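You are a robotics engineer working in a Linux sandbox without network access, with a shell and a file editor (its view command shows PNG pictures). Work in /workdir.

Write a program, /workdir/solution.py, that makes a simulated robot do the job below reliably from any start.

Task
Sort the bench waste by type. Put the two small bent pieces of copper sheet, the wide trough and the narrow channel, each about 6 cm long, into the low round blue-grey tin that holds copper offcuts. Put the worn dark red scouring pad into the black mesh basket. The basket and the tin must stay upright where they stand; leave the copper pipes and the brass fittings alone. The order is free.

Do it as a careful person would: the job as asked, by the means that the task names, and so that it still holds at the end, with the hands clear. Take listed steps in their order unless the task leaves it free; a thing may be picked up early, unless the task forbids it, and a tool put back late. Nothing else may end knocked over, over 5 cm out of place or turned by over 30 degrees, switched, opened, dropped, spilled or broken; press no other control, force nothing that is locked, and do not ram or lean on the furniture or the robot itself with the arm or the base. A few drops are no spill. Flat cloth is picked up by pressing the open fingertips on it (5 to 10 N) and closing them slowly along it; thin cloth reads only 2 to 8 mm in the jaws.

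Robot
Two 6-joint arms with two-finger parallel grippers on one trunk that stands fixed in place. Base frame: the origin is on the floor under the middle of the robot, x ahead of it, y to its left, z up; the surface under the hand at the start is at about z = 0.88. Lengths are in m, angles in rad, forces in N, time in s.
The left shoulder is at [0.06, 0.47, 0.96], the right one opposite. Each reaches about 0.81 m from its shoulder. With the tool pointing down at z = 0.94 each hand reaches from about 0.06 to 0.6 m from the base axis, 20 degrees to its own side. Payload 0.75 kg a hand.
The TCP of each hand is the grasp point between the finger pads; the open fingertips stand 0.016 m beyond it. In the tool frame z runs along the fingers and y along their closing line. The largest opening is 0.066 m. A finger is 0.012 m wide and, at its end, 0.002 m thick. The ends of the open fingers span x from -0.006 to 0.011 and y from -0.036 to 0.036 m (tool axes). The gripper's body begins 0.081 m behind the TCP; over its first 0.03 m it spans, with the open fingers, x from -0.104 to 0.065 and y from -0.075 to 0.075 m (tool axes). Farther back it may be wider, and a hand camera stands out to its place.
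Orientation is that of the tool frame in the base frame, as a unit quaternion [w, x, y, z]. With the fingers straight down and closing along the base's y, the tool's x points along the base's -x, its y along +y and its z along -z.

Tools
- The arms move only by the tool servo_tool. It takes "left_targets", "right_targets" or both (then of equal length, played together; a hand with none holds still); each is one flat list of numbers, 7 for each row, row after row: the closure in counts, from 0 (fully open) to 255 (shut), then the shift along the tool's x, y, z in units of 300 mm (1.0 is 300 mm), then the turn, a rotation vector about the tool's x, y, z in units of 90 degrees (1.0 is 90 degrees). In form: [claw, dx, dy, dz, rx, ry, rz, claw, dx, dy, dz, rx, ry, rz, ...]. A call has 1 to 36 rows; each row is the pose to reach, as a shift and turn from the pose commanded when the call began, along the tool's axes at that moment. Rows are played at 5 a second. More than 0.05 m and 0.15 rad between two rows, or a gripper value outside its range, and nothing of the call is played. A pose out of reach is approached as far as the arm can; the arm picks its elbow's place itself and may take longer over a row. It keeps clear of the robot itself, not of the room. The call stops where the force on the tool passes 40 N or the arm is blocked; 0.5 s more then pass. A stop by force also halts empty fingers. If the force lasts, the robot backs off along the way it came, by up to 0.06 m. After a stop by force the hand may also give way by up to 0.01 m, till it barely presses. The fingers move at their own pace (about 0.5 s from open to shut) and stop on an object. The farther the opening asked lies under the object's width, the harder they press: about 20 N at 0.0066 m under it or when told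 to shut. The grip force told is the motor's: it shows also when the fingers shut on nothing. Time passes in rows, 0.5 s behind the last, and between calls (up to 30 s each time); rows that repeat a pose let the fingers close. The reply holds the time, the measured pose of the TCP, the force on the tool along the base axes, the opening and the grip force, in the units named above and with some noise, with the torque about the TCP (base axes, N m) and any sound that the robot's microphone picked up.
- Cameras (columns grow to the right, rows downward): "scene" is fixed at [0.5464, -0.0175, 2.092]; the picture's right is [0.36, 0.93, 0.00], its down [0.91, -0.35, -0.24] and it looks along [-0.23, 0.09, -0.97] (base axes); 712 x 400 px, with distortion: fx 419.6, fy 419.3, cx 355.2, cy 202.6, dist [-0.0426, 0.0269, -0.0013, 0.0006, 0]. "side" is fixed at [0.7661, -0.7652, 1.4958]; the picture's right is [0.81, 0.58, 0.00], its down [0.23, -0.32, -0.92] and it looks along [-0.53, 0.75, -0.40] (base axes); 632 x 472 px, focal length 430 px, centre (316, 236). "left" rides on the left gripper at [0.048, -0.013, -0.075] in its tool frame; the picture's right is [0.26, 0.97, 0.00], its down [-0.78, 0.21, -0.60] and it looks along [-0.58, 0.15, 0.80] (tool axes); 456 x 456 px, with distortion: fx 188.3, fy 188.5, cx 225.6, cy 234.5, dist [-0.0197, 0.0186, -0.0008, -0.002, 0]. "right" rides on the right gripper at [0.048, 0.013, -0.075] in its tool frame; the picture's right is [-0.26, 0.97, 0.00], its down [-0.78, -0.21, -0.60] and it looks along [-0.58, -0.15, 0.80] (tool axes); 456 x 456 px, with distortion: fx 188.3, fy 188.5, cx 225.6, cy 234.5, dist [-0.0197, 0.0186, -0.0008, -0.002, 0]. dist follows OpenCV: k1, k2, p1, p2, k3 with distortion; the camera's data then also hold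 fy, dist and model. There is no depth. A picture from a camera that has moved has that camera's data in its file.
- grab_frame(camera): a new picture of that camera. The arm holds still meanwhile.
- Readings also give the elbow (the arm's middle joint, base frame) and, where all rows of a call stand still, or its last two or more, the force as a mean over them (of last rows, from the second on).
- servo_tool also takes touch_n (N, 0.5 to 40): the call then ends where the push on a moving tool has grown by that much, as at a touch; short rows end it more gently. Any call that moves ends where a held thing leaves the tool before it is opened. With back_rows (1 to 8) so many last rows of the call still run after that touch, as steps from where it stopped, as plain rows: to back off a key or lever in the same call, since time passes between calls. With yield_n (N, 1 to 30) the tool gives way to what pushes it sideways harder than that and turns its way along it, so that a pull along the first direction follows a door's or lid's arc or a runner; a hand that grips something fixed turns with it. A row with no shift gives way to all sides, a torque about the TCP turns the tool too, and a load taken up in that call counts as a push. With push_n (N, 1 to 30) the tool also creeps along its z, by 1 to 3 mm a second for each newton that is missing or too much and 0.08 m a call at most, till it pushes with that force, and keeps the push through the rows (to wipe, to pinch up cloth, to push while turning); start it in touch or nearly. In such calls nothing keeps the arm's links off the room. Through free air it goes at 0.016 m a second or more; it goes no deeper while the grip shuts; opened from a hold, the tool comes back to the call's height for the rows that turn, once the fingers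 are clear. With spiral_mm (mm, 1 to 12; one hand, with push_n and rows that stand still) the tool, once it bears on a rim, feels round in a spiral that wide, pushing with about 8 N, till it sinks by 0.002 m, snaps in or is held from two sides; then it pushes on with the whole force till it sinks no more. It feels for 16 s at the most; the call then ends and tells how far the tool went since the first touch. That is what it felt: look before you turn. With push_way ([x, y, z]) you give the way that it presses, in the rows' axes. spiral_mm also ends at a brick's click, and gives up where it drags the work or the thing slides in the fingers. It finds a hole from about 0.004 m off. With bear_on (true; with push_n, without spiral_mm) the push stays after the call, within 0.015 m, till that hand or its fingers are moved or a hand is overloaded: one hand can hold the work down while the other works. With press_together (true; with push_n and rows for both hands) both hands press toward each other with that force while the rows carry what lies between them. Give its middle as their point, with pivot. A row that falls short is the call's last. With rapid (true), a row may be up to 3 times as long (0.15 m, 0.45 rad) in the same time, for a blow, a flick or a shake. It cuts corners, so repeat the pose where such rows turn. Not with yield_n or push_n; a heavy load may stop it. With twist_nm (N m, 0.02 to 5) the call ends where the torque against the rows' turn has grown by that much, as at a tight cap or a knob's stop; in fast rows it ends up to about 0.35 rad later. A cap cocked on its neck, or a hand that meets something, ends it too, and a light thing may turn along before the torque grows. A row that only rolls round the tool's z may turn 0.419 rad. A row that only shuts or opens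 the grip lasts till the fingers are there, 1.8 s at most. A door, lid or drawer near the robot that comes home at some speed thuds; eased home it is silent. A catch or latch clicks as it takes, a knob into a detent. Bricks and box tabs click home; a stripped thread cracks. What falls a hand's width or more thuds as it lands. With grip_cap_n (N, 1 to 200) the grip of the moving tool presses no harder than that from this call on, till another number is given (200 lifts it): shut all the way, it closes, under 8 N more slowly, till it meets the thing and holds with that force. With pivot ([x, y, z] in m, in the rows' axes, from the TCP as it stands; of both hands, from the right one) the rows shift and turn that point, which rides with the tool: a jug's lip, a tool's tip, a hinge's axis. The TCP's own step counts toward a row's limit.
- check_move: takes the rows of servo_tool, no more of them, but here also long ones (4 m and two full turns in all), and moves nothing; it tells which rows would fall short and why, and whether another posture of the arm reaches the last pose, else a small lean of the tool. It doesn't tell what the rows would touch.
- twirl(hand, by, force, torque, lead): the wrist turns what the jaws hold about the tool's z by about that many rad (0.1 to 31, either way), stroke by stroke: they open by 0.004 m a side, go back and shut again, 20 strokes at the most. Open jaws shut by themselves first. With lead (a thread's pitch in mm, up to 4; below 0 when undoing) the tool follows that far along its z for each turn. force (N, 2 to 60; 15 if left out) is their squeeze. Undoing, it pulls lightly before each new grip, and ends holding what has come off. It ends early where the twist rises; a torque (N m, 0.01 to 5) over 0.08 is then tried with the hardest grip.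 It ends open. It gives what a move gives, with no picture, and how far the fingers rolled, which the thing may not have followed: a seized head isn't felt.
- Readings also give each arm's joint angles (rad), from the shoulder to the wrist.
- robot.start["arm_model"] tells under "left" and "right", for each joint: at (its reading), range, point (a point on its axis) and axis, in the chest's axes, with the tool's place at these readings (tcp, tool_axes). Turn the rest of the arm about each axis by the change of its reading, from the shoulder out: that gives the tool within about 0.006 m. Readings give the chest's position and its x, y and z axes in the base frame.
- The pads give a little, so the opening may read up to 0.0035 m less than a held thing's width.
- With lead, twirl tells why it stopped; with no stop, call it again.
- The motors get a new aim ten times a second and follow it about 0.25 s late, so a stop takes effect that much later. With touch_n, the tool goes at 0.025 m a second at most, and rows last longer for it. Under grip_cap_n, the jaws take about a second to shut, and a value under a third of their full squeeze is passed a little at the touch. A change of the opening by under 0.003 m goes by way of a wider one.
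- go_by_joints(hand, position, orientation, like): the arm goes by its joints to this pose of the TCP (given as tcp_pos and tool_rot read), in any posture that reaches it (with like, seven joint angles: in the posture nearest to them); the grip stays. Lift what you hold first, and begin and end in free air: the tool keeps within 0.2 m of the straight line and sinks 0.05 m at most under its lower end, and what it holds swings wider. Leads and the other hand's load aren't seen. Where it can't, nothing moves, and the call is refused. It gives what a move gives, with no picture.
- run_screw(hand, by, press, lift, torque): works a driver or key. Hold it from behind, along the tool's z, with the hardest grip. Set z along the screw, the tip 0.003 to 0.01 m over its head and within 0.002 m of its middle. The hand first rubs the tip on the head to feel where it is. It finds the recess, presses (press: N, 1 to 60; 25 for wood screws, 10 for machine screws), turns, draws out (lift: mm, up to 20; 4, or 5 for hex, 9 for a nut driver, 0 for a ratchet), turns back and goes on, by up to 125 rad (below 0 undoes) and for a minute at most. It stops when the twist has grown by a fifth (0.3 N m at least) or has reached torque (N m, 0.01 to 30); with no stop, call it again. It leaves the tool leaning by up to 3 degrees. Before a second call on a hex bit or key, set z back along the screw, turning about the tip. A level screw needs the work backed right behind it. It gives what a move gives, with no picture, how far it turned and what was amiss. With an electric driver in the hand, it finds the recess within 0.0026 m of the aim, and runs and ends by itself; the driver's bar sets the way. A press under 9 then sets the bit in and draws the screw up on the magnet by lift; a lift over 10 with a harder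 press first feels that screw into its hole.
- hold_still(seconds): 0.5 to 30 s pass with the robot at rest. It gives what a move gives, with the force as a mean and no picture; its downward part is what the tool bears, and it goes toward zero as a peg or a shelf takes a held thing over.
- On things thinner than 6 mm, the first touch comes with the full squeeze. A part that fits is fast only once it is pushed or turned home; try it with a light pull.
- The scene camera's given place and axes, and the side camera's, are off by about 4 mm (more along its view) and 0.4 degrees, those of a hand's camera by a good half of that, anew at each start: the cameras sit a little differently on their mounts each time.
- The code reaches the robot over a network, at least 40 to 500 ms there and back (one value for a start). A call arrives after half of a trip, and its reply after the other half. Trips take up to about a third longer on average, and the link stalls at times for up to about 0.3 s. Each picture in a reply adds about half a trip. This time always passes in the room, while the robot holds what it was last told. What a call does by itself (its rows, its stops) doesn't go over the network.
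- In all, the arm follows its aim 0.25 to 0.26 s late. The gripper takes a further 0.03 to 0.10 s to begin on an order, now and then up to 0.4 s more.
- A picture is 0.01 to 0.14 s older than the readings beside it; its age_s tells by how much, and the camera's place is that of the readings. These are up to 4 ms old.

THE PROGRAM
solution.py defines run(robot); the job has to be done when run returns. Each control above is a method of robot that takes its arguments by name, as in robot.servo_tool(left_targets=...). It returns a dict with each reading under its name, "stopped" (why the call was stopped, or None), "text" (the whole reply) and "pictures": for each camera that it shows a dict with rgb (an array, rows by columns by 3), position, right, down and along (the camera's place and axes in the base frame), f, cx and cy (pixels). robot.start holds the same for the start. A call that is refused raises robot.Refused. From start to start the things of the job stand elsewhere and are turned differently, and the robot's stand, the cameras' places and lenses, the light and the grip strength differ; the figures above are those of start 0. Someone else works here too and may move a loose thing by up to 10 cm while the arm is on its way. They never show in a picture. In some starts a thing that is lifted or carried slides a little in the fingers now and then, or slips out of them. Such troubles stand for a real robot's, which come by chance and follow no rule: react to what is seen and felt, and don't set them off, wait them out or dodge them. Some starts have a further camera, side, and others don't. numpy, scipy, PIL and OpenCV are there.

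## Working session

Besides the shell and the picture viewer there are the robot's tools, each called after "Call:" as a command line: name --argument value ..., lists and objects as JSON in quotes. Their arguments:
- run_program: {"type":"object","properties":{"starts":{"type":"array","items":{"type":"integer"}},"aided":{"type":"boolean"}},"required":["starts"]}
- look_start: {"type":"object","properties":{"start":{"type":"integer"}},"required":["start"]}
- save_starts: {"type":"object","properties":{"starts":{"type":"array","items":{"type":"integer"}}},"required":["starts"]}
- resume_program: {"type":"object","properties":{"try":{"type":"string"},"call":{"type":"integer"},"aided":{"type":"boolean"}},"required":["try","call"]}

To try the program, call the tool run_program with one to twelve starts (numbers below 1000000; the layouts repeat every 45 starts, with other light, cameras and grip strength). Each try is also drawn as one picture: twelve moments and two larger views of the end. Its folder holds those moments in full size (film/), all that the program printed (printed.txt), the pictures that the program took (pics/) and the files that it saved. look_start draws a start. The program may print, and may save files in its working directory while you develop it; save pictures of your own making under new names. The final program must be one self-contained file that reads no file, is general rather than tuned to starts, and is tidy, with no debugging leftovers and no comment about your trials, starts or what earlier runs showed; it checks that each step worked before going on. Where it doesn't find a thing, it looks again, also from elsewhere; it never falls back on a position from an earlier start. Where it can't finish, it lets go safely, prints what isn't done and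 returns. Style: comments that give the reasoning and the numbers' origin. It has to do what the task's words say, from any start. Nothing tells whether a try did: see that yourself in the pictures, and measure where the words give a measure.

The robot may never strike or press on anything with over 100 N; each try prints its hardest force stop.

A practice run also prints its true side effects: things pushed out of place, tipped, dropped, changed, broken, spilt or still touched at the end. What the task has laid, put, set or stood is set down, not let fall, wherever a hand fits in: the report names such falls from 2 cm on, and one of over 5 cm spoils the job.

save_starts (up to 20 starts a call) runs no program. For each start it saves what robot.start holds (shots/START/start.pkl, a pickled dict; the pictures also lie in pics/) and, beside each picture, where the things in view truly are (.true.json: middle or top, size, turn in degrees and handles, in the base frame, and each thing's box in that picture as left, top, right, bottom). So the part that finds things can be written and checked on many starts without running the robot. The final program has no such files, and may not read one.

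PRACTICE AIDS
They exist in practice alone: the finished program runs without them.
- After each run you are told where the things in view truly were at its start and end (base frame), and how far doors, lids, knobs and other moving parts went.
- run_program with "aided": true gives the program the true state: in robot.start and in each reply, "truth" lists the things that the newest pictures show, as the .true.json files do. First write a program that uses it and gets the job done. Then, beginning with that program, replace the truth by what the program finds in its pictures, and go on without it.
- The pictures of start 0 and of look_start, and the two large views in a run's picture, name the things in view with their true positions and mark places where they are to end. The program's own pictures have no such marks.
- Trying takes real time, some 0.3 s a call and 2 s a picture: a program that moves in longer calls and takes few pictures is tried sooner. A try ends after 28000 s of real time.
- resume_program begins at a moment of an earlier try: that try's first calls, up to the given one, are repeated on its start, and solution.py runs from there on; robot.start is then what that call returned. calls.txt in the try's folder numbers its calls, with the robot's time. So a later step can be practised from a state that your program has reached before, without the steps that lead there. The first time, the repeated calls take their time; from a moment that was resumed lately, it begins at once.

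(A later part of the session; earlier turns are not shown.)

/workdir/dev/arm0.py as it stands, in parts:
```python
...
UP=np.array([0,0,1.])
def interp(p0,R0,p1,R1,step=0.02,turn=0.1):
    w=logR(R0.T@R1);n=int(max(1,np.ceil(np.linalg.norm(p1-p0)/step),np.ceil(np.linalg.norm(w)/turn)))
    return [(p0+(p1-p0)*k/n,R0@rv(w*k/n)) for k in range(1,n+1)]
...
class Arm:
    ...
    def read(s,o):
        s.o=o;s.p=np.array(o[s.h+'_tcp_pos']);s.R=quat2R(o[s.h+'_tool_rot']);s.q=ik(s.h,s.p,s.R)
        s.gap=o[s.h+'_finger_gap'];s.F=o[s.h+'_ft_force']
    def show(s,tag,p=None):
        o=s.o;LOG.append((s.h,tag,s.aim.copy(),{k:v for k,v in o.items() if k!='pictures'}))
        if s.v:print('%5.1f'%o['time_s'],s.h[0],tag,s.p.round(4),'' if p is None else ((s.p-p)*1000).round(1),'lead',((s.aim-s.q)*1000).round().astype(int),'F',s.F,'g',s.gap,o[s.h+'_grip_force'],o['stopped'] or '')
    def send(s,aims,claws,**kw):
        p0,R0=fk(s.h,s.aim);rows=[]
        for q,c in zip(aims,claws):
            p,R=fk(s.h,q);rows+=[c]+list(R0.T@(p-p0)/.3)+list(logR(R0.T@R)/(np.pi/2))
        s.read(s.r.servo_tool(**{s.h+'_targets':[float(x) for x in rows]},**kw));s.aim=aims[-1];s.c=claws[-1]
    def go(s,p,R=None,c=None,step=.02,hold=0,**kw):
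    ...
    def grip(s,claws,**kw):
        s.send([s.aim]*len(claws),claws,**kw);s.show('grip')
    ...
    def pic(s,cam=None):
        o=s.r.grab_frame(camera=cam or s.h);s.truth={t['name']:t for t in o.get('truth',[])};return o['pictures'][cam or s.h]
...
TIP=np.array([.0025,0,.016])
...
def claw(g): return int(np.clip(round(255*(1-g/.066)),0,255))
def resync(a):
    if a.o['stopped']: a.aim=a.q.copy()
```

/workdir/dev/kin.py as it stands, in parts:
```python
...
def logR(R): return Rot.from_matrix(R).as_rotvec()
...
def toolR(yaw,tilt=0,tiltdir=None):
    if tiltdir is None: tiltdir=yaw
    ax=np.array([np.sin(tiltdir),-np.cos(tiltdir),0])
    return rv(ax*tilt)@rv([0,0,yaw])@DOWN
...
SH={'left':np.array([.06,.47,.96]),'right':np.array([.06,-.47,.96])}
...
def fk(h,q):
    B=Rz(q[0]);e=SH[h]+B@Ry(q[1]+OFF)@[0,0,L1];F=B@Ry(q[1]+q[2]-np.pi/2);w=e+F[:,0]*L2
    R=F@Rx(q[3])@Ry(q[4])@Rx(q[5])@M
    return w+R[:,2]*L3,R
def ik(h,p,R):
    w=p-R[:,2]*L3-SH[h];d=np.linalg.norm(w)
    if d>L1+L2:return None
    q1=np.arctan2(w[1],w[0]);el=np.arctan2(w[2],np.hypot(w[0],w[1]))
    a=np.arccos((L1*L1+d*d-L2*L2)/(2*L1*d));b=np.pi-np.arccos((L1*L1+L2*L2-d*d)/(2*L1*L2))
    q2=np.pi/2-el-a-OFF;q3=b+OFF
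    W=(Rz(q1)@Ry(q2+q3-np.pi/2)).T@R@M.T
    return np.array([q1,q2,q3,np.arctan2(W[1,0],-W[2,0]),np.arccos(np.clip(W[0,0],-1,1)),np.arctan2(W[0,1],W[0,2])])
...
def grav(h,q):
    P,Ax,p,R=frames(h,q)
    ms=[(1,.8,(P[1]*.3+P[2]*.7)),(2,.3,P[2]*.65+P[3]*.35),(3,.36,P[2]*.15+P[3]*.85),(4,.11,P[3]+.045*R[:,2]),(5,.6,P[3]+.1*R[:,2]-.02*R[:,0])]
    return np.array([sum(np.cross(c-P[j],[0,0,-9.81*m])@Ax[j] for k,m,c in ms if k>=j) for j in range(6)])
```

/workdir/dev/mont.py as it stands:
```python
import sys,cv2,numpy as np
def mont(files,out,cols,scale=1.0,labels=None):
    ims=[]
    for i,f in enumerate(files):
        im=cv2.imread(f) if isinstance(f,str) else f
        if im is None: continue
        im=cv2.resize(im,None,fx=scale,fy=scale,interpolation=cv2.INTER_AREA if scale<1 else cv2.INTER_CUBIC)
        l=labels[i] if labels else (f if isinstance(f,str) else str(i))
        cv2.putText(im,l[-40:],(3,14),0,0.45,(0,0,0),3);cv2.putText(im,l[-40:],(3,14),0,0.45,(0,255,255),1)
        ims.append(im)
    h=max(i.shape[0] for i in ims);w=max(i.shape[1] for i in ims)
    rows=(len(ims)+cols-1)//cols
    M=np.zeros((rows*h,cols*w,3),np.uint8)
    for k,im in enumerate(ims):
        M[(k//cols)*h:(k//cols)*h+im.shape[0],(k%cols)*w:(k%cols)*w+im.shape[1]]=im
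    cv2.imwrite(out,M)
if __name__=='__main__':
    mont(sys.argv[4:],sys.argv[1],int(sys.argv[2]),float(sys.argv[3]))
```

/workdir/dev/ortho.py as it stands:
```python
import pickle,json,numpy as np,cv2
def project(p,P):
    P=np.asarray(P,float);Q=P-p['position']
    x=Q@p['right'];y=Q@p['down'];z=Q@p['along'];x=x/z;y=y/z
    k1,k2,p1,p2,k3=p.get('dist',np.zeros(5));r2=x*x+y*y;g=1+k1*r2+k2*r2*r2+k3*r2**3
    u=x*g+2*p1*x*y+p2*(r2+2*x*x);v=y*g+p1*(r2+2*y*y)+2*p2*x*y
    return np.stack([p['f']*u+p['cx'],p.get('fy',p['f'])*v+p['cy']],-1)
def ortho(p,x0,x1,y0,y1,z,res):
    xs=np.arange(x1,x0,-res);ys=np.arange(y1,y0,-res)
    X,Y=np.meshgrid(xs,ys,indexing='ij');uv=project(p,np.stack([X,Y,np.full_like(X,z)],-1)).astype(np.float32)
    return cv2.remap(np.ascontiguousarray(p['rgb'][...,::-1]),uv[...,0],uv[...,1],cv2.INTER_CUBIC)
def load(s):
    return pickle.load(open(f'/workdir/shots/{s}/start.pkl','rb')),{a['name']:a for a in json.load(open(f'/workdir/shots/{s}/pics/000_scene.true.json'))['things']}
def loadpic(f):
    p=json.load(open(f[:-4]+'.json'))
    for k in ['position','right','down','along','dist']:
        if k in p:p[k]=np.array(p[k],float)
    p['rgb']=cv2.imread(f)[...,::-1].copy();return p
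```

View /workdir/view/a.png

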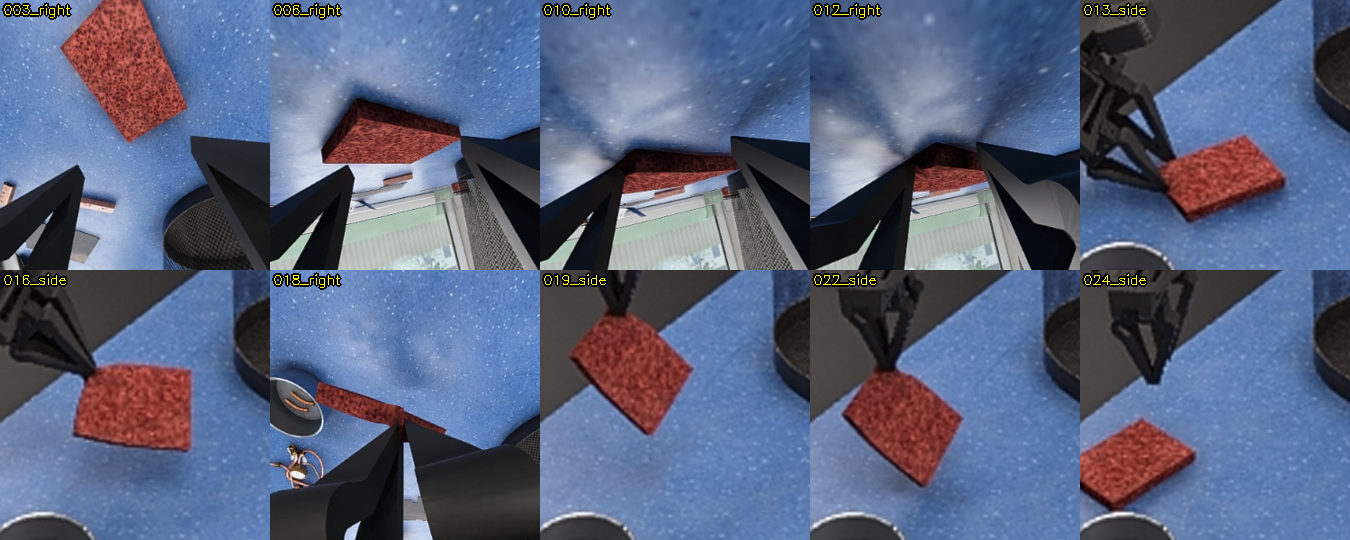

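```bash
cd /workdir; python3 - <<'E'
import sys;sys.path.insert(0,'dev')
from ortho import *;from kin import *
from scipy.optimize import least_squares
np.set_printoptions(precision=1,suppress=True,linewidth=150)
sift=cv2.SIFT_create(contrastThreshold=0.01)
box=(0.15,0.9,-0.95,0.95,0.882,0.002)
def W(k):return np.array([[box[1]-p.pt[1]*box[5],box[3]-p.pt[0]*box[5],.882] for p in k])
for s in range(16):
    d,g=load(s);S=ortho(d['pictures']['scene'],*box);ks,ds=sift.detectAndCompute(S[...,2],None);Ps=W(ks);o=f'{s:2d}'
    for h in ['left','right']:
        p=d['pictures'][h];H=ortho(p,*box);kh,dh=sift.detectAndCompute(H[...,2],None);Ph=W(kh)
        D=np.linalg.norm(dh[:,None]-ds[None],axis=2) if len(dh)*len(ds)<1e5 else np.sqrt(np.maximum((dh**2).sum(1)[:,None]+(ds**2).sum(1)[None]-2*dh@ds.T,0))
        D[np.linalg.norm(Ph[:,None]-Ps[None],axis=2)>.06]=1e4
        j=D.argmin(1);srt=np.sort(D,1);ok=(srt[:,0]<.75*srt[:,1])&(srt[:,0]<300)
        uv=project(p,Ph[ok]);X=Ps[j[ok]];t=np.array(d[h+'_tcp_pos'])
        if ok.sum()<8:o+=' | few';continue
        Hm,inl=cv2.findHomography(Ph[ok][:,:2]*1000,X[:,:2]*1000,cv2.RANSAC,3.);inl=inl[:,0]>0
        def res(x):
            R=rv(x[:3]);q=dict(p);q['position']=t+x[3:]+R@(p['position']-t)
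            for k in['right','down','along']:q[k]=R@p[k]
            return np.r_[(project(q,X[inl])-uv[inl]).ravel(),x[3:]/.008]
        r=least_squares(res,np.zeros(6),loss='soft_l1');o+=f' | n{inl.sum():3d} rot {np.degrees(r.x[:3])} pos {r.x[3:]*1000}'
    print(o)
E
```

```text
 0 | n 45 rot [-3.2 -0.7 -0.4] pos [-1.  -3.9 -5. ] | n 34 rot [-3.7 -0.5 -4.4] pos [-5.2 -3.6  1. ]
 1 | n 25 rot [ 0.7 -1.2  2.7] pos [-2.5 -5.6 -6.4] | n  6 rot [ 0.3  1.7 -0.2] pos [ 1.6  5.5 -1.3]
 2 | n 12 rot [-3.  -3.7 -1.8] pos [-16.   31.2 -14. ] | n  6 rot [-2.9 -0.4  3.3] pos [ 3.5  0.5 -6.7]
 3 | n 69 rot [-2.3  2.8  1.6] pos [-3.  -1.9 -0.9] | n 25 rot [ 1.7 -0.3  1.7] pos [-4.5 -1.7  2. ]
 4 | n 37 rot [ 0.8 -2.4  0.6] pos [4.9 3.8 0.1] | n 54 rot [-3.4 -0.6  0.2] pos [1.1 6.3 2.8]
 5 | n 32 rot [ 1.5  0.1 -1.8] pos [ 7.6 10.9 -1.1] | n 27 rot [-0.9 -0.7  0.7] pos [14.1 -2.4  4.5]
 6 | n 59 rot [ 1.9 -1.1 -4.6] pos [-4.7 -3.1 -3.3] | n 64 rot [-1.3 -2.9  0.2] pos [ 4.5 -2.8  1.3]
 7 | n 23 rot [ 2.9  1.9 -1.8] pos [-2.7 12.4  0.9] | n  6 rot [-4.3 -1.2 -4.1] pos [ 2.2 -1.3 -6.7]
 8 | n 45 rot [ 1.6 -0.3 -2.9] pos [-3.8 -3.2  1. ] | n 16 rot [ 0.6 -0.8 -1.3] pos [  2.3 -13.4   9.5]
 9 | n 36 rot [ 1.3  1.  -2.9] pos [ 8.9 -4.4 -2.3] | n 14 rot [ 0.4 -0.9  2.2] pos [ 1.9 -2.5  1.1]
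10 | n 31 rot [-1.8  1.   1.5] pos [ 2.1 -0.9 -6.3] | n 17 rot [1.2 0.4 0.4] pos [0.9 6.9 6. ]
11 | n 42 rot [-2.   0.7  0.1] pos [ 5.5 -4.8 -2.5] | n 48 rot [0.9 0.1 5.6] pos [11.2 -2.7 -0.5]
12 | n 11 rot [ 2.6  2.  -1.1] pos [22.5  4.7  5.7] | n  5 rot [3.2 9.4 9.2] pos [  63.2 -113.    60.6]
13 | n  4 rot [-3.9  7.  -0.2] pos [ 1.7  0.8 13. ] | n 15 rot [-0.5  0.9  1.4] pos [ 6.   3.5 -3.4]
14 | n 30 rot [0.3 0.8 0.8] pos [ 1.  12.6 -4.6] | n 20 rot [ 1.5  0.5 -0.7] pos [11.   6.1  7.8]
15 | n 37 rot [4.3 0.1 2.6] pos [  5.   -3.7 -12.1] | n 17 rot [-1.5 -1.1 -0.3] pos [ 7.1  1.7 -0. ]
```

```bash
cd /workdir; cat >> dev/arm0.py <<'E'
def see_piece(a,c):
    p=a.pic();res=.0005;im=ortho(p,c[0]-.06,c[0]+.06,c[1]-.06,c[1]+.06,.884,res).astype(float)
    m=((im[...,2]-im[...,0])/(im[...,2]+im[...,0]+30)>.03).astype(np.uint8)
    m=cv2.morphologyEx(m,cv2.MORPH_CLOSE,np.ones((5,5)));m=cv2.morphologyEx(m,cv2.MORPH_OPEN,np.ones((9,9)))
    ks=[k for k in cv2.findContours(m,0,1)[0] if cv2.contourArea(k)>1200]
    k=min(ks,key=lambda k:np.linalg.norm(k.mean((0,1))-120));B=cv2.boxPoints(cv2.minAreaRect(k))
    C=np.c_[c[0]+.06-B[:,1]*res,c[1]+.06-B[:,0]*res,np.full(4,.88)]
    e,f=sorted([C[1]-C[0],C[2]-C[1]],key=np.linalg.norm)[::-1]
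    print('  piece seen',C.mean(0).round(4),np.linalg.norm(e).round(4),np.linalg.norm(f).round(4))
    w=np.linalg.norm(f);e=e/np.linalg.norm(e)
    if e@(c-SH[a.h])<0:e=-e
    return C.mean(0),np.arctan2(e[1],e[0]),w
def need_tilt(h,c,yaw,dmax=.572):
    for t in np.radians(np.arange(0,56,2.5)):
        R=toolR(yaw,t)
        if np.linalg.norm(c+[0,0,.02]-R[:,2]*.216-SH[h])<dmax:return t
def tr(a,n):
    t=a.truth.get(n);return t and (t['centre'],t.get('yaw'),t.get('tilt'))
E
cat > solution.py <<'E'
import sys
sys.path.insert(0,'/workdir/dev')
from arm0 import *
def run(robot):
    a=Arm(robot,'right');T={t['name']:t for t in robot.start['truth']}
    for n in ['copper channel','copper trough']:
        print('==',n);a.v=False
        c=np.array(T[n]['centre']);c[2]=.88;r=c-SH['right'];yaw=np.arctan2(r[1],r[0])
        R=toolR(yaw,need_tilt('right',c+[0,0,.06],yaw));a.go(c+[0,0,.09],R,c=0);c,y2,w=see_piece(a,c)
        t=need_tilt('right',c,y2);print('rel',np.degrees(y2-yaw).round(),'tilt',t and np.degrees(t))
        if t is not None and t<.6:
            R=toolR(y2,t);a.go(c+[0,0,.05]-R@TIP,R,c=claw(w+.02));c,y2,w=see_piece(a,c);R=toolR(y2,t);a.v=True
            a.go(c+[0,0,.02]-R@TIP,R)
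            a.go(c+[0,0,-.012]-R@TIP,R,step=.004,touch_n=3);resync(a);a.pic()
            a.grip([int(x) for x in np.linspace(a.c,255,5)]+[255]*2);resync(a);a.pic()
            a.go(a.p+[0,0,.05],R,step=.01);resync(a);a.pic();a.pic('side');print(tr(a,n))
            a.go(c+[0,0,.003]-R@TIP,R,step=.01);resync(a);a.grip([claw(w+.015)]*2);a.go(a.p+[0,0,.06],R)
            c,y2,w=see_piece(a,c)
        R=toolR(yaw,max(.2,need_tilt('right',c,yaw)));a.go(c+[0,0,.05]-R@TIP,R,c=claw(.003));a.v=True
        a.go(c+[0,0,.02]-R@TIP,R);a.go(c+[0,0,-.012]-R@TIP,R,step=.004,touch_n=3);resync(a);a.pic();print(tr(a,n))
        a.go(a.p-.06*np.array([np.cos(yaw),np.sin(yaw),0.05]),R,step=.006);resync(a);a.pic();print(tr(a,n))
        a.go(a.p+[0,0,.06],R)
E
```

```text
(no output)
```

Call:
run_program --starts '[8,15]' --aided true

```text
start 8: the program ran to its end; ended at 71 s after 46 calls; force stops 0; side effects: none; picture: runs/009_start8/film.png
truly, at the start (base frame, m): copper trough middle [0.472, -0.089, 0.884], turned 20.0 degrees; scrap tin middle [0.294, -0.379, 0.903], turned -46.0 degrees; copper channel middle [0.471, -0.183, 0.884], turned -160.0 degrees; scouring pad middle [0.346, -0.036, 0.886]; waste paper basket middle [0.365, 0.226, 1.025], turned -174.0 degrees; wire brush middle [0.26, 0.52, 0.9], turned -88.0 degrees; pipe offcut middle [0.283, -0.391, 0.887], turned -46.0 degrees; pipe offcut middle [0.295, -0.379, 0.887], turned -46.0 degrees; pipe offcut middle [0.307, -0.367, 0.887], turned -46.0 degrees; copper boiler plate middle [0.499, 0.46, 0.883], turned -90.0 degrees; union nut on the bent pipe middle [0.525, -0.364, 0.885], turned -90.0 degrees; steel cab side middle [0.497, 0.63, 0.881], turned -90.0 degrees; pressure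 gauge middle [0.552, -0.317, 0.89], turned -89.0 degrees; bent copper pipe middle [0.56, -0.383, 0.887], turned -90.0 degrees; thick copper pipe middle [0.544, -0.295, 0.887], turned -90.0 degrees; timer dial middle [0.621, 0.486, 0.918], turned to 0.0 degrees (shut 0.0, open 120.0)
truly, at the end (base frame, m): copper trough middle [0.472, -0.089, 0.884], turned 20.0 degrees; scrap tin middle [0.294, -0.379, 0.903], turned -46.0 degrees; copper channel middle [0.481, -0.186, 0.884], turned -162.0 degrees; scouring pad middle [0.346, -0.036, 0.886]; waste paper basket middle [0.365, 0.226, 1.025], turned -174.0 degrees; small brass nut middle [0.595, -0.201, 0.882], turned -90.0 degrees; thin copper pipe middle [0.57, -0.301, 0.882], turned -90.0 degrees; thick copper pipe middle [0.544, -0.295, 0.887], turned -90.0 degrees; pressure gauge middle [0.552, -0.317, 0.89], turned -89.0 degrees; safety valve middle [0.656, -0.17, 0.894], turned -90.0 degrees; wire brush middle [0.26, 0.52, 0.9], turned -88.0 degrees; valve adjuster middle [0.658, -0.22, 0.909], turned to -0.0 degrees (shut -180.0, open 180.0); tread plate middle [0.651, -0.057, 0.883], turned -90.0 degrees; safety valve middle [0.658, -0.22, 0.894], turned -90.0 degrees; small steel screw middle [0.622, -0.277, 0.883], turned -90.0 degrees; union nut on the bent pipe middle [0.525, -0.364, 0.885], turned -90.0 degrees
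truly, parts that move: timer dial turns from 0 (shut) to 120 (open) degrees: 0 at the start, 0 to 0 on the way, 0 at the end; valve adjuster turns from -180 (shut) to 180 (open) degrees: 0 at the start, 0 to 0 on the way, -0 at the end; valve lever turns from 0 (shut) to 60 (open) degrees: -0 at the start, -0 to -0 on the way, -0 at the end
stopped in row 11 (right hand): the force on the tool changed by as much as was asked; the commanded pose now lies on the row's line, as far along as the tool got
([0.481, -0.186, 0.884], -162.0, 0)
 33.6 r go [ 0.4369 -0.2257  0.9073] [0.4 1.3 6.8] lead [ -5 -24  16   3 -21  -4] F [15.1, 11.1, -1.3] g 0.0033 0.0 
([0.481, -0.186, 0.884], -162.0, 1)
 35.9 r go [ 0.4389 -0.2254  0.9752] [2.  0.3 7.9] lead [ -2 -28   2   2  -9   1] F [-0.1, 0.0, -10.5] g 0.0033 0.0 
== copper trough
  piece seen [ 0.4777 -0.0953  0.88  ] 0.0557 0.0253
rel 42.0 tilt 5.0
  piece seen [ 0.4781 -0.0934  0.88  ] 0.055 0.0262
 43.6 r go [ 0.48   -0.0925  0.9237] [ 1.8 -0.2  7.5] lead [ -1   0  28   3 -26  -7] F [6.2, 3.4, 6.6] g 0.0451 0.0 
 45.1 r go [ 0.4789 -0.093   0.9238] [ 0.7 -0.7 39.6] lead [   1   16  108    7 -129  -12] F [-19.5, -16.9, -5.9] g 0.0451 0.0 stopped in row 2 (right hand): the force on the tool changed by as much as was asked; the commanded pose now lies on the row's line, as far along as the tool got
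 48.8 r grip [ 0.48   -0.0923  0.9294]  lead [  0  -6  30   0 -24   0] F [-12.7, -11.4, -2.1] g 0.0 26.5 
 51.5 r go [ 0.4807 -0.0912  0.9911] [ 0.7  1.1 11.7] lead [ -1   0  19   2 -12   8] F [-25.6, -21.9, -10.9] g 0.0 25.7 
([0.472, -0.089, 0.884], 20.0, 27)
 55.6 r go [ 0.4816 -0.0906  0.9109] [ 3.4  1.7 11.7] lead [  3  -1  36  -2 -25   2] F [4.4, 4.5, 6.4] g 0.0 25.7 
 57.1 r grip [ 0.481  -0.0905  0.9091]  lead [  2   1  28   0 -18   3] F [4.0, 3.1, 4.9] g 0.0413 0.1 
 59.0 r go [ 0.4826 -0.0893  0.9815] [ 1.6  1.2 12.4] lead [  3  -1  22  -4 -13  10] F [-25.1, -21.6, -9.8] g 0.0413 0.0 
  piece seen [ 0.4786 -0.0939  0.88  ] 0.0559 0.0263
 62.1 r go [ 0.4813 -0.0945  0.9553] [ 3.2 -0.1  9.1] lead [  8 -37  23  -9 -15  12] F [22.7, 18.0, 3.2] g 0.0028 0.1 
 63.3 r go [ 0.4807 -0.0933  0.9262] [ 2.6  1.1 10. ] lead [  7   6  24  -8 -18  11] F [5.1, 3.4, 6.7] g 0.0028 0.2 
 64.7 r go [ 0.4789 -0.0938  0.9239] [ 0.8  0.6 39.7] lead [   6   33   80   -5 -110    7] F [-9.0, -8.7, -4.3] g 0.0028 0.1 stopped in row 2 (right hand): the force on the tool changed by as much as was asked; the commanded pose now lies on the row's line, as far along as the tool got
([0.472, -0.089, 0.884], 20.0, 27)
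 68.5 r go [ 0.4338 -0.1332  0.9306] [-1.   1.3  9.7] lead [ -4 -16   1  -1  -3  -3] F [15.6, 14.5, 1.2] g 0.0028 0.1 
([0.472, -0.089, 0.884], 20.0, 27)
 70.6 r go [ 0.433  -0.1342  1.0004] [-0.8 -1.   9.8] lead [ -3 -14 -24  -1  14  -1] F [0.0, 0.2, -8.9] g 0.0028 0.0

start 15: the program ran to its end; ended at 55 s after 46 calls; force stops 0; side effects: none; picture: runs/009_start15/film.png
truly, at the start (base frame, m): copper trough middle [0.486, -0.071, 0.884], turned -167.0 degrees; scrap tin middle [0.394, -0.278, 0.903], turned 98.0 degrees; copper channel middle [0.546, -0.162, 0.884], turned 70.0 degrees; scouring pad middle [0.292, -0.117, 0.886]; waste paper basket middle [0.392, 0.174, 1.025], turned 72.0 degrees; wire brush middle [0.26, 0.52, 0.9], turned -88.0 degrees; copper boiler plate middle [0.499, 0.46, 0.883], turned -90.0 degrees; pipe offcut middle [0.377, -0.28, 0.887], turned 98.0 degrees; pipe offcut middle [0.393, -0.278, 0.887], turned 98.0 degrees; pipe offcut middle [0.41, -0.275, 0.887], turned 98.0 degrees; union nut on the gauge pipe middle [0.483, -0.306, 0.886], turned -89.0 degrees; union nut on the bent pipe middle [0.525, -0.364, 0.885], turned -90.0 degrees; steel cab side middle [0.497, 0.63, 0.881], turned -90.0 degrees; pressure gauge middle [0.552, -0.317, 0.89], turned -89.0 degrees; bent copper pipe middle [0.56, -0.383, 0.887], turned -90.0 degrees; thick copper pipe middle [0.544, -0.295, 0.887], turned -90.0 degrees
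truly, at the end (base frame, m): copper trough middle [0.476, -0.066, 0.884], turned -168.0 degrees; scrap tin middle [0.394, -0.278, 0.903], turned 98.0 degrees; copper channel middle [0.546, -0.162, 0.884], turned 70.0 degrees; scouring pad middle [0.292, -0.117, 0.886]; waste paper basket middle [0.392, 0.174, 1.025], turned 72.0 degrees; small brass nut middle [0.595, -0.201, 0.882], turned -90.0 degrees; union nut on the gauge pipe middle [0.483, -0.306, 0.886], turned -89.0 degrees; valve adjuster middle [0.656, -0.17, 0.909], turned to 0.0 degrees (shut -180.0, open 180.0); thin copper pipe middle [0.57, -0.301, 0.882], turned -90.0 degrees; safety valve middle [0.656, -0.17, 0.894], turned -90.0 degrees; tread plate middle [0.651, -0.057, 0.883], turned -90.0 degrees; wire brush middle [0.26, 0.52, 0.9], turned -88.0 degrees; thick copper pipe middle [0.544, -0.295, 0.887], turned -90.0 degrees; pressure gauge middle [0.552, -0.317, 0.89], turned -89.0 degrees; valve adjuster middle [0.658, -0.22, 0.909], turned to -0.0 degrees (shut -180.0, open 180.0); safety valve middle [0.658, -0.22, 0.894], turned -90.0 degrees
truly, parts that move: valve adjuster turns from -180 (shut) to 180 (open) degrees: 0 at the start, 0 to 0 on the way, 0 at the end; valve adjuster turns from -180 (shut) to 180 (open) degrees: -0 at the start, -0 to -0 on the way, -0 at the end; valve spindle slides from 0 (shut) to 2 (open) mm: -0 at the start, -0 to -0 on the way, -0 at the end; valve adjuster turns from -180 (shut) to 180 (open) degrees: 0 at the start, 0 to 0 on the way, 0 at the end
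39 0.1 stopped in row 3 (right hand): the force on the tool changed by as much as was asked; the commanded pose now lies on the row's line, as far along as the tool got
([0.546, -0.162, 0.884], 70.0, 1)
 26.6 r go [ 0.4933 -0.1932  0.9292] [0.5 0.7 9.1] lead [  1 -31  25  -5 -31   9] F [18.3, 12.8, 0.5] g 0.0039 0.0 
([0.546, -0.162, 0.884], 70.0, 1)
 28.1 r go [ 0.4939 -0.1928  1.0014] [ 0.6  0.4 12.2] lead [  3 -29   6  -8 -12  14] F [0.4, 0.3, -7.7] g 0.0039 0.0 
== copper trough
  piece seen [ 0.485  -0.0748  0.88  ] 0.0568 0.03
rel 33.0 tilt 10.0
  piece seen [ 0.4842 -0.075   0.88  ] 0.0564 0.0274
 33.3 r go [ 0.4851 -0.0755  0.9268] [ 0.9 -0.2 10.6] lead [  2   9  24   0 -27   7] F [2.4, 1.9, 5.9] g 0.0501 0.0 
 36.4 r go [ 0.4845 -0.0765  0.8987] [ 0.3 -1.2 14.5] lead [  4  15  25   2 -39   4] F [-14.8, -13.6, -4.2] g 0.0501 0.0 stopped in row 11 (right hand): the force on the tool changed by as much as was asked; the commanded pose now lies on the row's line, as far along as the tool got
 39.0 r grip [ 0.4844 -0.0764  0.9022]  lead [  0  -2  15   0 -17  -2] F [6.5, 6.1, 4.6] g 0.0007 27.9 
 40.9 r go [ 0.486  -0.0746  0.9624] [ 1.6  1.8 10.2] lead [ -1 -33  26  -1 -20   3] F [-5.9, -5.7, -8.1] g 0.0007 27.6 
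([0.478, -0.066, 0.945], -168.0, 22)
 43.1 r go [ 0.4863 -0.0738  0.9107] [ 2.1  1.5 11.5] lead [  1   1  34   0 -29  -4] F [1.8, 2.4, 6.1] g 0.0007 27.8 
 44.7 r grip [ 0.4859 -0.0741  0.9107]  lead [  1   1  34   0 -31  -6] F [-13.3, -10.7, -3.7] g 0.0424 0.0 
 45.9 r go [ 0.4859 -0.0738  0.9843] [ 0.   0.3 13.6] lead [  2   1  22  -5 -22   3] F [-23.1, -20.4, -7.5] g 0.0424 0.1 
  piece seen [ 0.4742 -0.07    0.88  ] 0.0562 0.0268
 47.8 r go [ 0.4739 -0.0682  0.9546] [0.2 2.3 8.4] lead [  1 -43  29  -6 -23   3] F [21.8, 20.9, 3.5] g 0.0028 0.1 
 48.8 r go [ 0.4722 -0.0712  0.9235] [-1.5 -0.7  7.3] lead [ -2  14  -2  -2 -10   3] F [4.8, 4.7, 5.3] g 0.0028 0.0 
 50.5 r go [ 0.4721 -0.0715  0.9173] [-1.6 -1.  33.1] lead [ -4  33  56   4 -91   4] F [-11.5, -11.1, -5.0] g 0.0028 0.0 stopped in row 6 (right hand): the force on the tool changed by as much as was asked; the commanded pose now lies on the row's line, as far along as the tool got
([0.476, -0.066, 0.884], -168.0, 27)
 53.4 r go [ 0.4286 -0.1108  0.9235] [0.3 1.7 9.2] lead [  0 -26  14  -2 -14  -7] F [14.7, 14.4, -0.5] g 0.0028 0.1 
([0.476, -0.066, 0.884], -168.0, 27)
 54.9 r go [ 0.429  -0.1112  0.995 ] [ 0.4 -0.4 11.5] lead [  0 -22  -8   2   0 -14] F [1.2, 1.1, -7.9] g 0.0028 0.1
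```

```bash
cd /workdir; ls runs/009_start15/pics/*.png | xargs -n1 basename | tr '\n' ' '; python3 - <<'E'
import sys;sys.path.insert(0,'/workdir/dev')
from mont import mont
import glob,cv2
f=sorted(glob.glob('/workdir/runs/009_start15/pics/*right.png'))[-8:-2]+sorted(glob.glob('/workdir/runs/009_start8/pics/*right.png'))[2:6]
mont([cv2.imread(x)[110:270,150:310] for x in f],'/workdir/view/a.png',5,1.8,[x[-13:] for x in f])
E
head -14 runs/009_start8/printed.txt | cut -c1-150
```

```text
000_left.png 000_right.png 000_scene.png 000_side.png 003_right.png 005_right.png 008_right.png 011_right.png 013_right.png 014_side.png 019_right.png 024_right.png 026_right.png 030_right.png 032_right.png 036_right.png 038_right.png 040_right.png 041_side.png 046_right.png 051_right.png 053_right.png == copper channel
  piece seen [ 0.4756 -0.1883  0.88  ] 0.0562 0.0161
rel 1.0 tilt 0.0
  piece seen [ 0.4757 -0.1876  0.88  ] 0.0561 0.0159
  8.6 r go [ 0.4773 -0.1859  0.9147] [-0.4  0.2 -1.3] lead [-5 -3  6  5 -8 -8] F [2.8, 3.3, 6.5] g 0.0361 0.0 
 10.9 r go [ 0.4772 -0.1871  0.896 ] [-0.5 -1.  12. ] lead [ -4  15  21   6 -39  -8] F [-2.5, -0.1, -1.9] g 0.0359 0.1 stopped in row 7 (right hand): 
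 14.4 r grip [ 0.4756 -0.1897  0.8965]  lead [  3  -1   4  -1 -19   7] F [-2.8, -2.7, 1.6] g 0.0148 33.3 
 17.1 r go [ 0.4767 -0.1887  0.9561] [1.1 1.  9.6] lead [  3 -41  14  -1 -22  11] F [-1.9, -1.1, -9.6] g 0.0147 32.6 
([0.478, -0.184, 0.944], -159.0, 9)
 20.4 r go [ 0.4784 -0.188   0.907 ] [ 0.7 -1.9  8. ] lead [  6  12  12   1 -21  11] F [3.8, 1.9, 6.3] g 0.0147 33.1 
 21.9 r grip [ 0.4775 -0.1882  0.9034]  lead [  5   6  10   0 -21  11] F [-9.5, -5.2, 0.6] g 0.0304 0.0 
 23.7 r go [ 0.4784 -0.1868  0.9719] [0.9 1.4 8.5] lead [  4 -45  18   0 -23  11] F [-1.5, -1.0, -8.0] g 0.0304 0.1 
  piece seen [ 0.4865 -0.1907  0.88  ] 0.0562 0.0159
 25.6 r go [ 0.4866 -0.1919  0.9544] [ 0.7 -0.8  8.2] lead [  0 -38  34   1 -43   6] F [18.7, 12.9, 2.0] g 0.0033 0.0 
```

View /workdir/view/a.png

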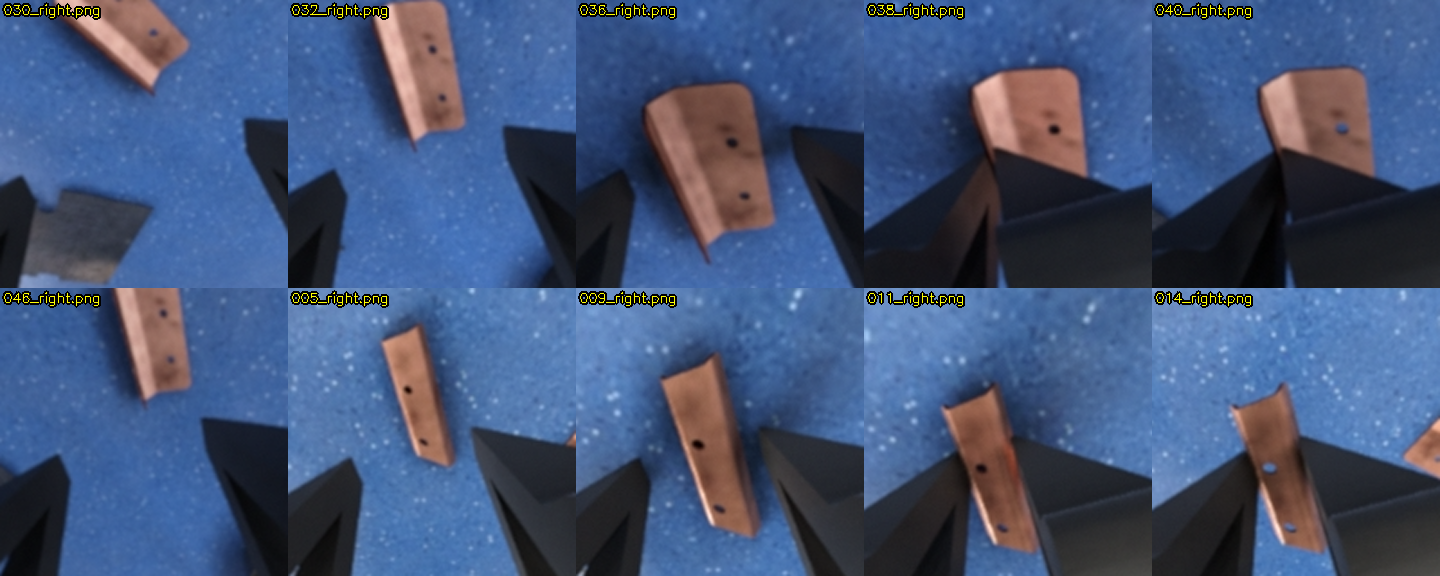

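```bash
cd /workdir; cat > dev/arm1.py <<'E'
from arm0 import *
import builtins
_f=open('log.txt','w')
def say(*a): builtins.print(*a,file=_f,flush=True)
import arm0;arm0.print=say;print=say
def band(h,q):
    g=grav(h,q)[1]
    return np.array([-.003,-.0062*g-.002,-.013,-.004,-.011,-.005]),np.array([.003,.002,.010,.004,.004,.005])
class Arm1(Arm):
    def run(s,path,c=None,hold=0,**kw):
        c=s.c if c is None else c
        q0=start=s.q;lead=s.aim-s.q;aims=[]
        for q in path:
            dq=q-q0;lo,hi=band(s.h,q)
            lead=lead+(np.where(dq>0,hi,lo)-lead)*(1-np.exp(-abs(dq)/.006));aims.append(q+lead);q0=q
        aims+=aims[-1:]*hold
        for k in range(0,len(aims),36):
            s.send(aims[k:k+36],[c]*len(aims[k:k+36]),**kw)
            if s.o['stopped']:s.aim=s.q.copy();return
        s.raw=s.aim-s.q
        s.aim=s.q+np.where(abs(s.q-start)>.015,lead,np.clip(s.aim-s.q,lo,hi))
    def go(s,p,R=None,c=None,step=.02,**kw):
        p=np.array(p,float);R=s.R if R is None else R
        s.run([ik(s.h,pp,RR) for pp,RR in interp(s.p,s.R,p,R,step)],c,**kw);s.show('go',p)
    def dip(s,dz):
        q=s.aim.copy();q[1]+=dz/np.hypot(*(s.p-SH[s.h])[:2]);s.send([q],[s.c]);s.show('dip')
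    def way(s): return [float(x) for x in fk(s.h,s.aim)[1].T@-UP]
E
cat > solution.py <<'E'
import sys
sys.path.insert(0,'/workdir/dev')
from arm1 import *
def run(robot):
    a=Arm1(robot,'right');T={t['name']:t for t in robot.start['truth']}
    for n in ['copper channel','copper trough']:
        print('==',n);a.v=False
        c=np.array(T[n]['centre']);c[2]=.88;r=c-SH['right'];yaw=np.arctan2(r[1],r[0]);u=np.array([np.cos(yaw),np.sin(yaw),0])
        R=toolR(yaw,need_tilt('right',c+[0,0,.06],yaw));a.go(c+[0,0,.09],R,c=0);c,y2,w=see_piece(a,c);a.v=True
        R=toolR(yaw,max(.2,need_tilt('right',c,yaw)));print('tilt',np.degrees(np.arccos(-R[2,2])),'tcp z at touch',.88+max((R@[x,0,.016])[2]*-1 for x in(-.006,.011)))
        if n=='copper channel':
            b=c-.06*u
            a.go(b+[0,0,.05]-R@TIP,R,c=claw(.03));a.go(b+[0,0,.02]-R@TIP,R)
            for k in range(10):a.dip(.004)
            a.go(b+[0,0,.04]-R@TIP,R);a.go(b+[0,0,.02]-R@TIP,R)
            for k in range(3):a.grip([a.c]*5,push_n=2,push_way=a.way())
            a.aim=a.q+np.clip(a.aim-a.q,*band(a.h,a.q));a.aim[1]=a.q[1]+.01
            a.go(b+[0,0,.05]-R@TIP,R)
        a.go(c+[0,0,.05]-R@TIP,R,c=claw(.003));c,y2,w=see_piece(a,c)
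        a.go(c+[0,0,.02]-R@TIP,R)
        for k in range(2):a.grip([a.c]*5,push_n=2,push_way=a.way())
        a.aim=a.q+np.clip(a.aim-a.q,*band(a.h,a.q));a.aim[1]=a.q[1]+.01;a.pic();print(tr(a,n))
        a.go(a.p-.06*u,a.R,step=.004,push_n=2,push_way=a.way());a.pic();print(tr(a,n))
        a.go(a.p+[0,0,.06],R);a.pic();print(tr(a,n))
E
```

```text
(no output)
```

Call:
run_program --starts '[12]' --aided true

```text
start 12: the program crashed; ended at 18 s after 15 calls; force stops 0; side effects: none; picture: runs/010_start12/film.png
truly, at the start (base frame, m): copper trough middle [0.582, -0.071, 0.884], turned -82.0 degrees; scrap tin middle [0.364, -0.281, 0.903], turned 113.0 degrees; copper channel middle [0.513, -0.135, 0.884], turned 169.0 degrees; scouring pad middle [0.332, -0.097, 0.886]; waste paper basket middle [0.404, 0.268, 1.025], turned -84.0 degrees; wire brush middle [0.31, 0.57, 0.9], turned -88.0 degrees; pipe offcut middle [0.348, -0.288, 0.887], turned 113.0 degrees; pipe offcut middle [0.363, -0.281, 0.887], turned 113.0 degrees; pipe offcut middle [0.379, -0.274, 0.887], turned 113.0 degrees; copper boiler plate middle [0.549, 0.51, 0.883], turned -90.0 degrees; steel parts tray middle [0.59, -0.61, 0.891], turned 0.0 degrees; steel cab side middle [0.547, 0.68, 0.881], turned -90.0 degrees; pressure gauge middle [0.602, -0.267, 0.89], turned -89.0 degrees; bent copper pipe middle [0.61, -0.333, 0.887], turned -90.0 degrees; pen middle [0.35, -0.83, 0.885], turned -85.0 degrees; timer dial middle [0.671, 0.536, 0.918], turned to 0.0 degrees (shut 0.0, open 120.0)
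truly, at the end (base frame, m): copper trough middle [0.582, -0.071, 0.884], turned -82.0 degrees; scrap tin middle [0.364, -0.281, 0.903], turned 113.0 degrees; copper channel middle [0.513, -0.135, 0.884], turned 169.0 degrees; scouring pad middle [0.332, -0.097, 0.886]; waste paper basket middle [0.404, 0.268, 1.025], turned -84.0 degrees; union nut on the gauge pipe middle [0.533, -0.256, 0.886], turned -89.0 degrees; pipe offcut middle [0.379, -0.274, 0.887], turned 113.0 degrees; thick copper pipe middle [0.594, -0.245, 0.887], turned -90.0 degrees; pressure gauge middle [0.602, -0.267, 0.89], turned -89.0 degrees; thin copper pipe middle [0.62, -0.251, 0.882], turned -90.0 degrees; union nut on the bent pipe middle [0.575, -0.314, 0.885], turned -90.0 degrees; bent copper pipe middle [0.61, -0.333, 0.887], turned -90.0 degrees; safety valve middle [0.708, -0.17, 0.894], turned -90.0 degrees; valve adjuster middle [0.708, -0.17, 0.909], turned to -0.0 degrees (shut -180.0, open 180.0); safety valve middle [0.706, -0.12, 0.894], turned -90.0 degrees; valve adjuster middle [0.706, -0.12, 0.909], turned to 0.0 degrees (shut -180.0, open 180.0)
truly, parts that move: timer dial turns from 0 (shut) to 120 (open) degrees: 0 at the start, 0 to 0 on the way, 0 at the end; valve adjuster turns from -180 (shut) to 180 (open) degrees: 0 at the start, 0 to 0 on the way, 0 at the end; valve adjuster turns from -180 (shut) to 180 (open) degrees: -0 at the start, -0 to -0 on the way, -0 at the end; valve adjuster turns from -180 (shut) to 180 (open) degrees: -0 at the start, -0 to -0 on the way, -0 at the end
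Traceback (most recent call last):
  File "solution.py", line 15, in run
    a.go(b+[0,0,.04]-R@TIP,R);a.go(b+[0,0,.02]-R@TIP,R)
    ~~~~^^^^^^^^^^^^^^^^^^^^^
  File "/workdir/dev/arm1.py", line 24, in go
    s.run([ik(s.h,pp,RR) for pp,RR in interp(s.p,s.R,p,R,step)],c,**kw);s.show('go',p)
    ~~~~~^^^^^^^^^^^^^^^^^^^^^^^^^^^^^^^^^^^^^^^^^^^^^^^^^^^^^^^^^^^^^^
  File "/workdir/dev/arm1.py", line 18, in run
    s.send(aims[k:k+36],[c]*len(aims[k:k+36]),**kw)
    ~~~~~~^^^^^^^^^^^^^^^^^^^^^^^^^^^^^^^^^^^^^^^^^
  File "/workdir/dev/arm0.py", line 23, in send
    s.read(s.r.servo_tool(**{s.h+'_targets':[float(x) for x in rows]},**kw));s.aim=aims[-1];s.c=claws[-1]
           ~~~~~~~~~~~~~~^^^^^^^^^^^^^^^^^^^^^^^^^^^^^^^^^^^^^^^^^^^^^^^^^^
Refused: row 1 steps farther than a row can; nothing moved
```

```bash
cd /workdir; cut -c1-170 runs/011*/log.txt || ls runs
```

```text
003_start0
004_start0
005_start3
006_start0
007_start0
008_start0
009_start15
009_start8
010_start12cut: 'runs/011*/log.txt': No such file or directory
```

```bash
cd /workdir; cut -c1-170 runs/010*/log.txt; python3 - <<'E'
s=open('dev/arm1.py').read()
s=s.replace("        aims+=aims[-1:]*hold\n","""        out=[];prev=s.aim
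        for q in aims:
            (p0,R0),(p1,R1)=fk(s.h,prev),fk(s.h,q);n=int(np.ceil(max(np.linalg.norm(p1-p0)/.04,np.linalg.norm(logR(R0.T@R1))/.13,1e-6)))
            out+=[prev+(q-prev)*k/n for k in range(1,n+1)];prev=q
        aims=out+out[-1:]*hold
""")
open('dev/arm1.py','w').write(s)
E
sed -i 's/for k in range(10):a.dip(.004)/for k in range(8):a.dip(.004)/' solution.py
```

```text
== copper channel
  piece seen [ 0.5062 -0.137   0.88  ] 0.0553 0.015
tilt 11.459155902616434 tcp z at touch 0.8978664278842056
  7.0 r go [ 0.4577 -0.1716  0.9495] [0.4 1.5 3.3] lead [  0 -43  10   1 -11  -2] F [17.6, 12.9, 1.7] g 0.03 0.1 
  8.1 r go [ 0.4555 -0.1724  0.915 ] [-1.8  0.7 -1.2] lead [ -3   2  10   4 -11  -5] F [3.1, 2.8, 7.0] g 0.03 0.0 
  9.0 r dip [ 0.4554 -0.1727  0.9093]  lead [-3  2  4  5 -1 -5] F [-1.9, -0.4, 3.9] g 0.03 0.1 
  9.9 r dip [ 0.4549 -0.1733  0.9044]  lead [-2  3 -1  4  5 -3] F [-3.1, -1.7, 1.9] g 0.03 0.0 
 10.9 r dip [ 0.4543 -0.1735  0.9008]  lead [-3  3 -1  4  4 -3] F [-0.1, 1.2, 4.5] g 0.03 0.0 
 11.8 r dip [ 0.4542 -0.1737  0.8985]  lead [-3  7 -1  4  4 -4] F [-0.9, 1.5, 6.4] g 0.03 0.0 
 12.7 r dip [ 0.4543 -0.1737  0.8984]  lead [-2 14 -1  4  4 -3] F [-0.9, 0.3, 12.2] g 0.0301 0.0 
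 13.6 r dip [ 0.4544 -0.1737  0.8984]  lead [ 0 22  1 -1  3  1] F [-6.2, -4.8, 13.9] g 0.0302 0.0 
 14.6 r dip [ 0.4544 -0.1736  0.8983]  lead [ 0 30  0 -3  4  3] F [-8.6, -4.6, 17.0] g 0.0298 0.1 
 15.5 r dip [ 0.4545 -0.1737  0.8983]  lead [ 0 38  0 -4  4  3] F [-15.1, -10.4, 15.4] g 0.0299 0.0 
 16.4 r dip [ 0.4546 -0.1736  0.8982]  lead [ 0 46  1 -4  4  3] F [-4.7, -2.3, 25.5] g 0.0298 0.0 
 17.3 r dip [ 0.4546 -0.1736  0.8982]  lead [ 0 54  1 -4  4  3] F [-12.3, -8.1, 25.6] g 0.0298 0.1 
```

Call:
run_program --starts '[1]' --aided true

```text
start 1: the program ran to its end; ended at 64 s after 40 calls; force stops 0; side effects: none; picture: runs/011_start1/film.png
truly, at the start (base frame, m): copper trough middle [0.605, -0.065, 0.884], turned -87.0 degrees; scrap tin middle [0.373, -0.335, 0.903], turned -120.0 degrees; copper channel middle [0.532, -0.061, 0.884], turned 103.0 degrees; scouring pad middle [0.293, -0.137, 0.886]; waste paper basket middle [0.418, 0.136, 1.025], turned 89.0 degrees; wire brush middle [0.31, 0.57, 0.9], turned -88.0 degrees; pipe offcut middle [0.373, -0.336, 0.887], turned -120.0 degrees; pipe offcut middle [0.388, -0.344, 0.887], turned -120.0 degrees; pipe offcut middle [0.359, -0.327, 0.887], turned -120.0 degrees; copper boiler plate middle [0.549, 0.51, 0.883], turned -90.0 degrees; union nut on the bent pipe middle [0.575, -0.314, 0.885], turned -90.0 degrees; union nut on the gauge pipe middle [0.533, -0.256, 0.886], turned -89.0 degrees; steel parts tray middle [0.59, -0.61, 0.891], turned 0.0 degrees; steel cab side middle [0.547, 0.68, 0.881], turned -90.0 degrees; pressure gauge middle [0.602, -0.267, 0.89], turned -89.0 degrees; bent copper pipe middle [0.61, -0.333, 0.887], turned -90.0 degrees
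truly, at the end (base frame, m): copper trough middle [0.563, -0.098, 0.884], turned -88.0 degrees; scrap tin middle [0.373, -0.335, 0.903], turned -120.0 degrees; copper channel middle [0.524, -0.063, 0.884], turned 81.0 degrees; scouring pad middle [0.293, -0.137, 0.886]; waste paper basket middle [0.418, 0.136, 1.025], turned 89.0 degrees; small brass nut middle [0.645, -0.151, 0.882], turned -90.0 degrees; valve adjuster middle [0.706, -0.12, 0.909], turned to 0.0 degrees (shut -180.0, open 180.0); safety valve middle [0.706, -0.12, 0.894], turned -90.0 degrees; thin copper pipe middle [0.62, -0.251, 0.882], turned -90.0 degrees; union nut on the gauge pipe middle [0.533, -0.256, 0.886], turned -89.0 degrees; valve adjuster middle [0.708, -0.17, 0.909], turned to -0.0 degrees (shut -180.0, open 180.0); safety valve middle [0.708, -0.17, 0.894], turned -90.0 degrees; thick copper pipe middle [0.594, -0.245, 0.887], turned -90.0 degrees; small steel screw middle [0.672, -0.227, 0.883], turned -90.0 degrees; pressure gauge middle [0.602, -0.267, 0.89], turned -89.0 degrees; tread plate middle [0.701, -0.007, 0.883], turned -90.0 degrees
truly, parts that move: valve adjuster turns from -180 (shut) to 180 (open) degrees: 0 at the start, 0 to 0 on the way, 0 at the end; valve adjuster turns from -180 (shut) to 180 (open) degrees: -0 at the start, -0 to -0 on the way, -0 at the end
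```

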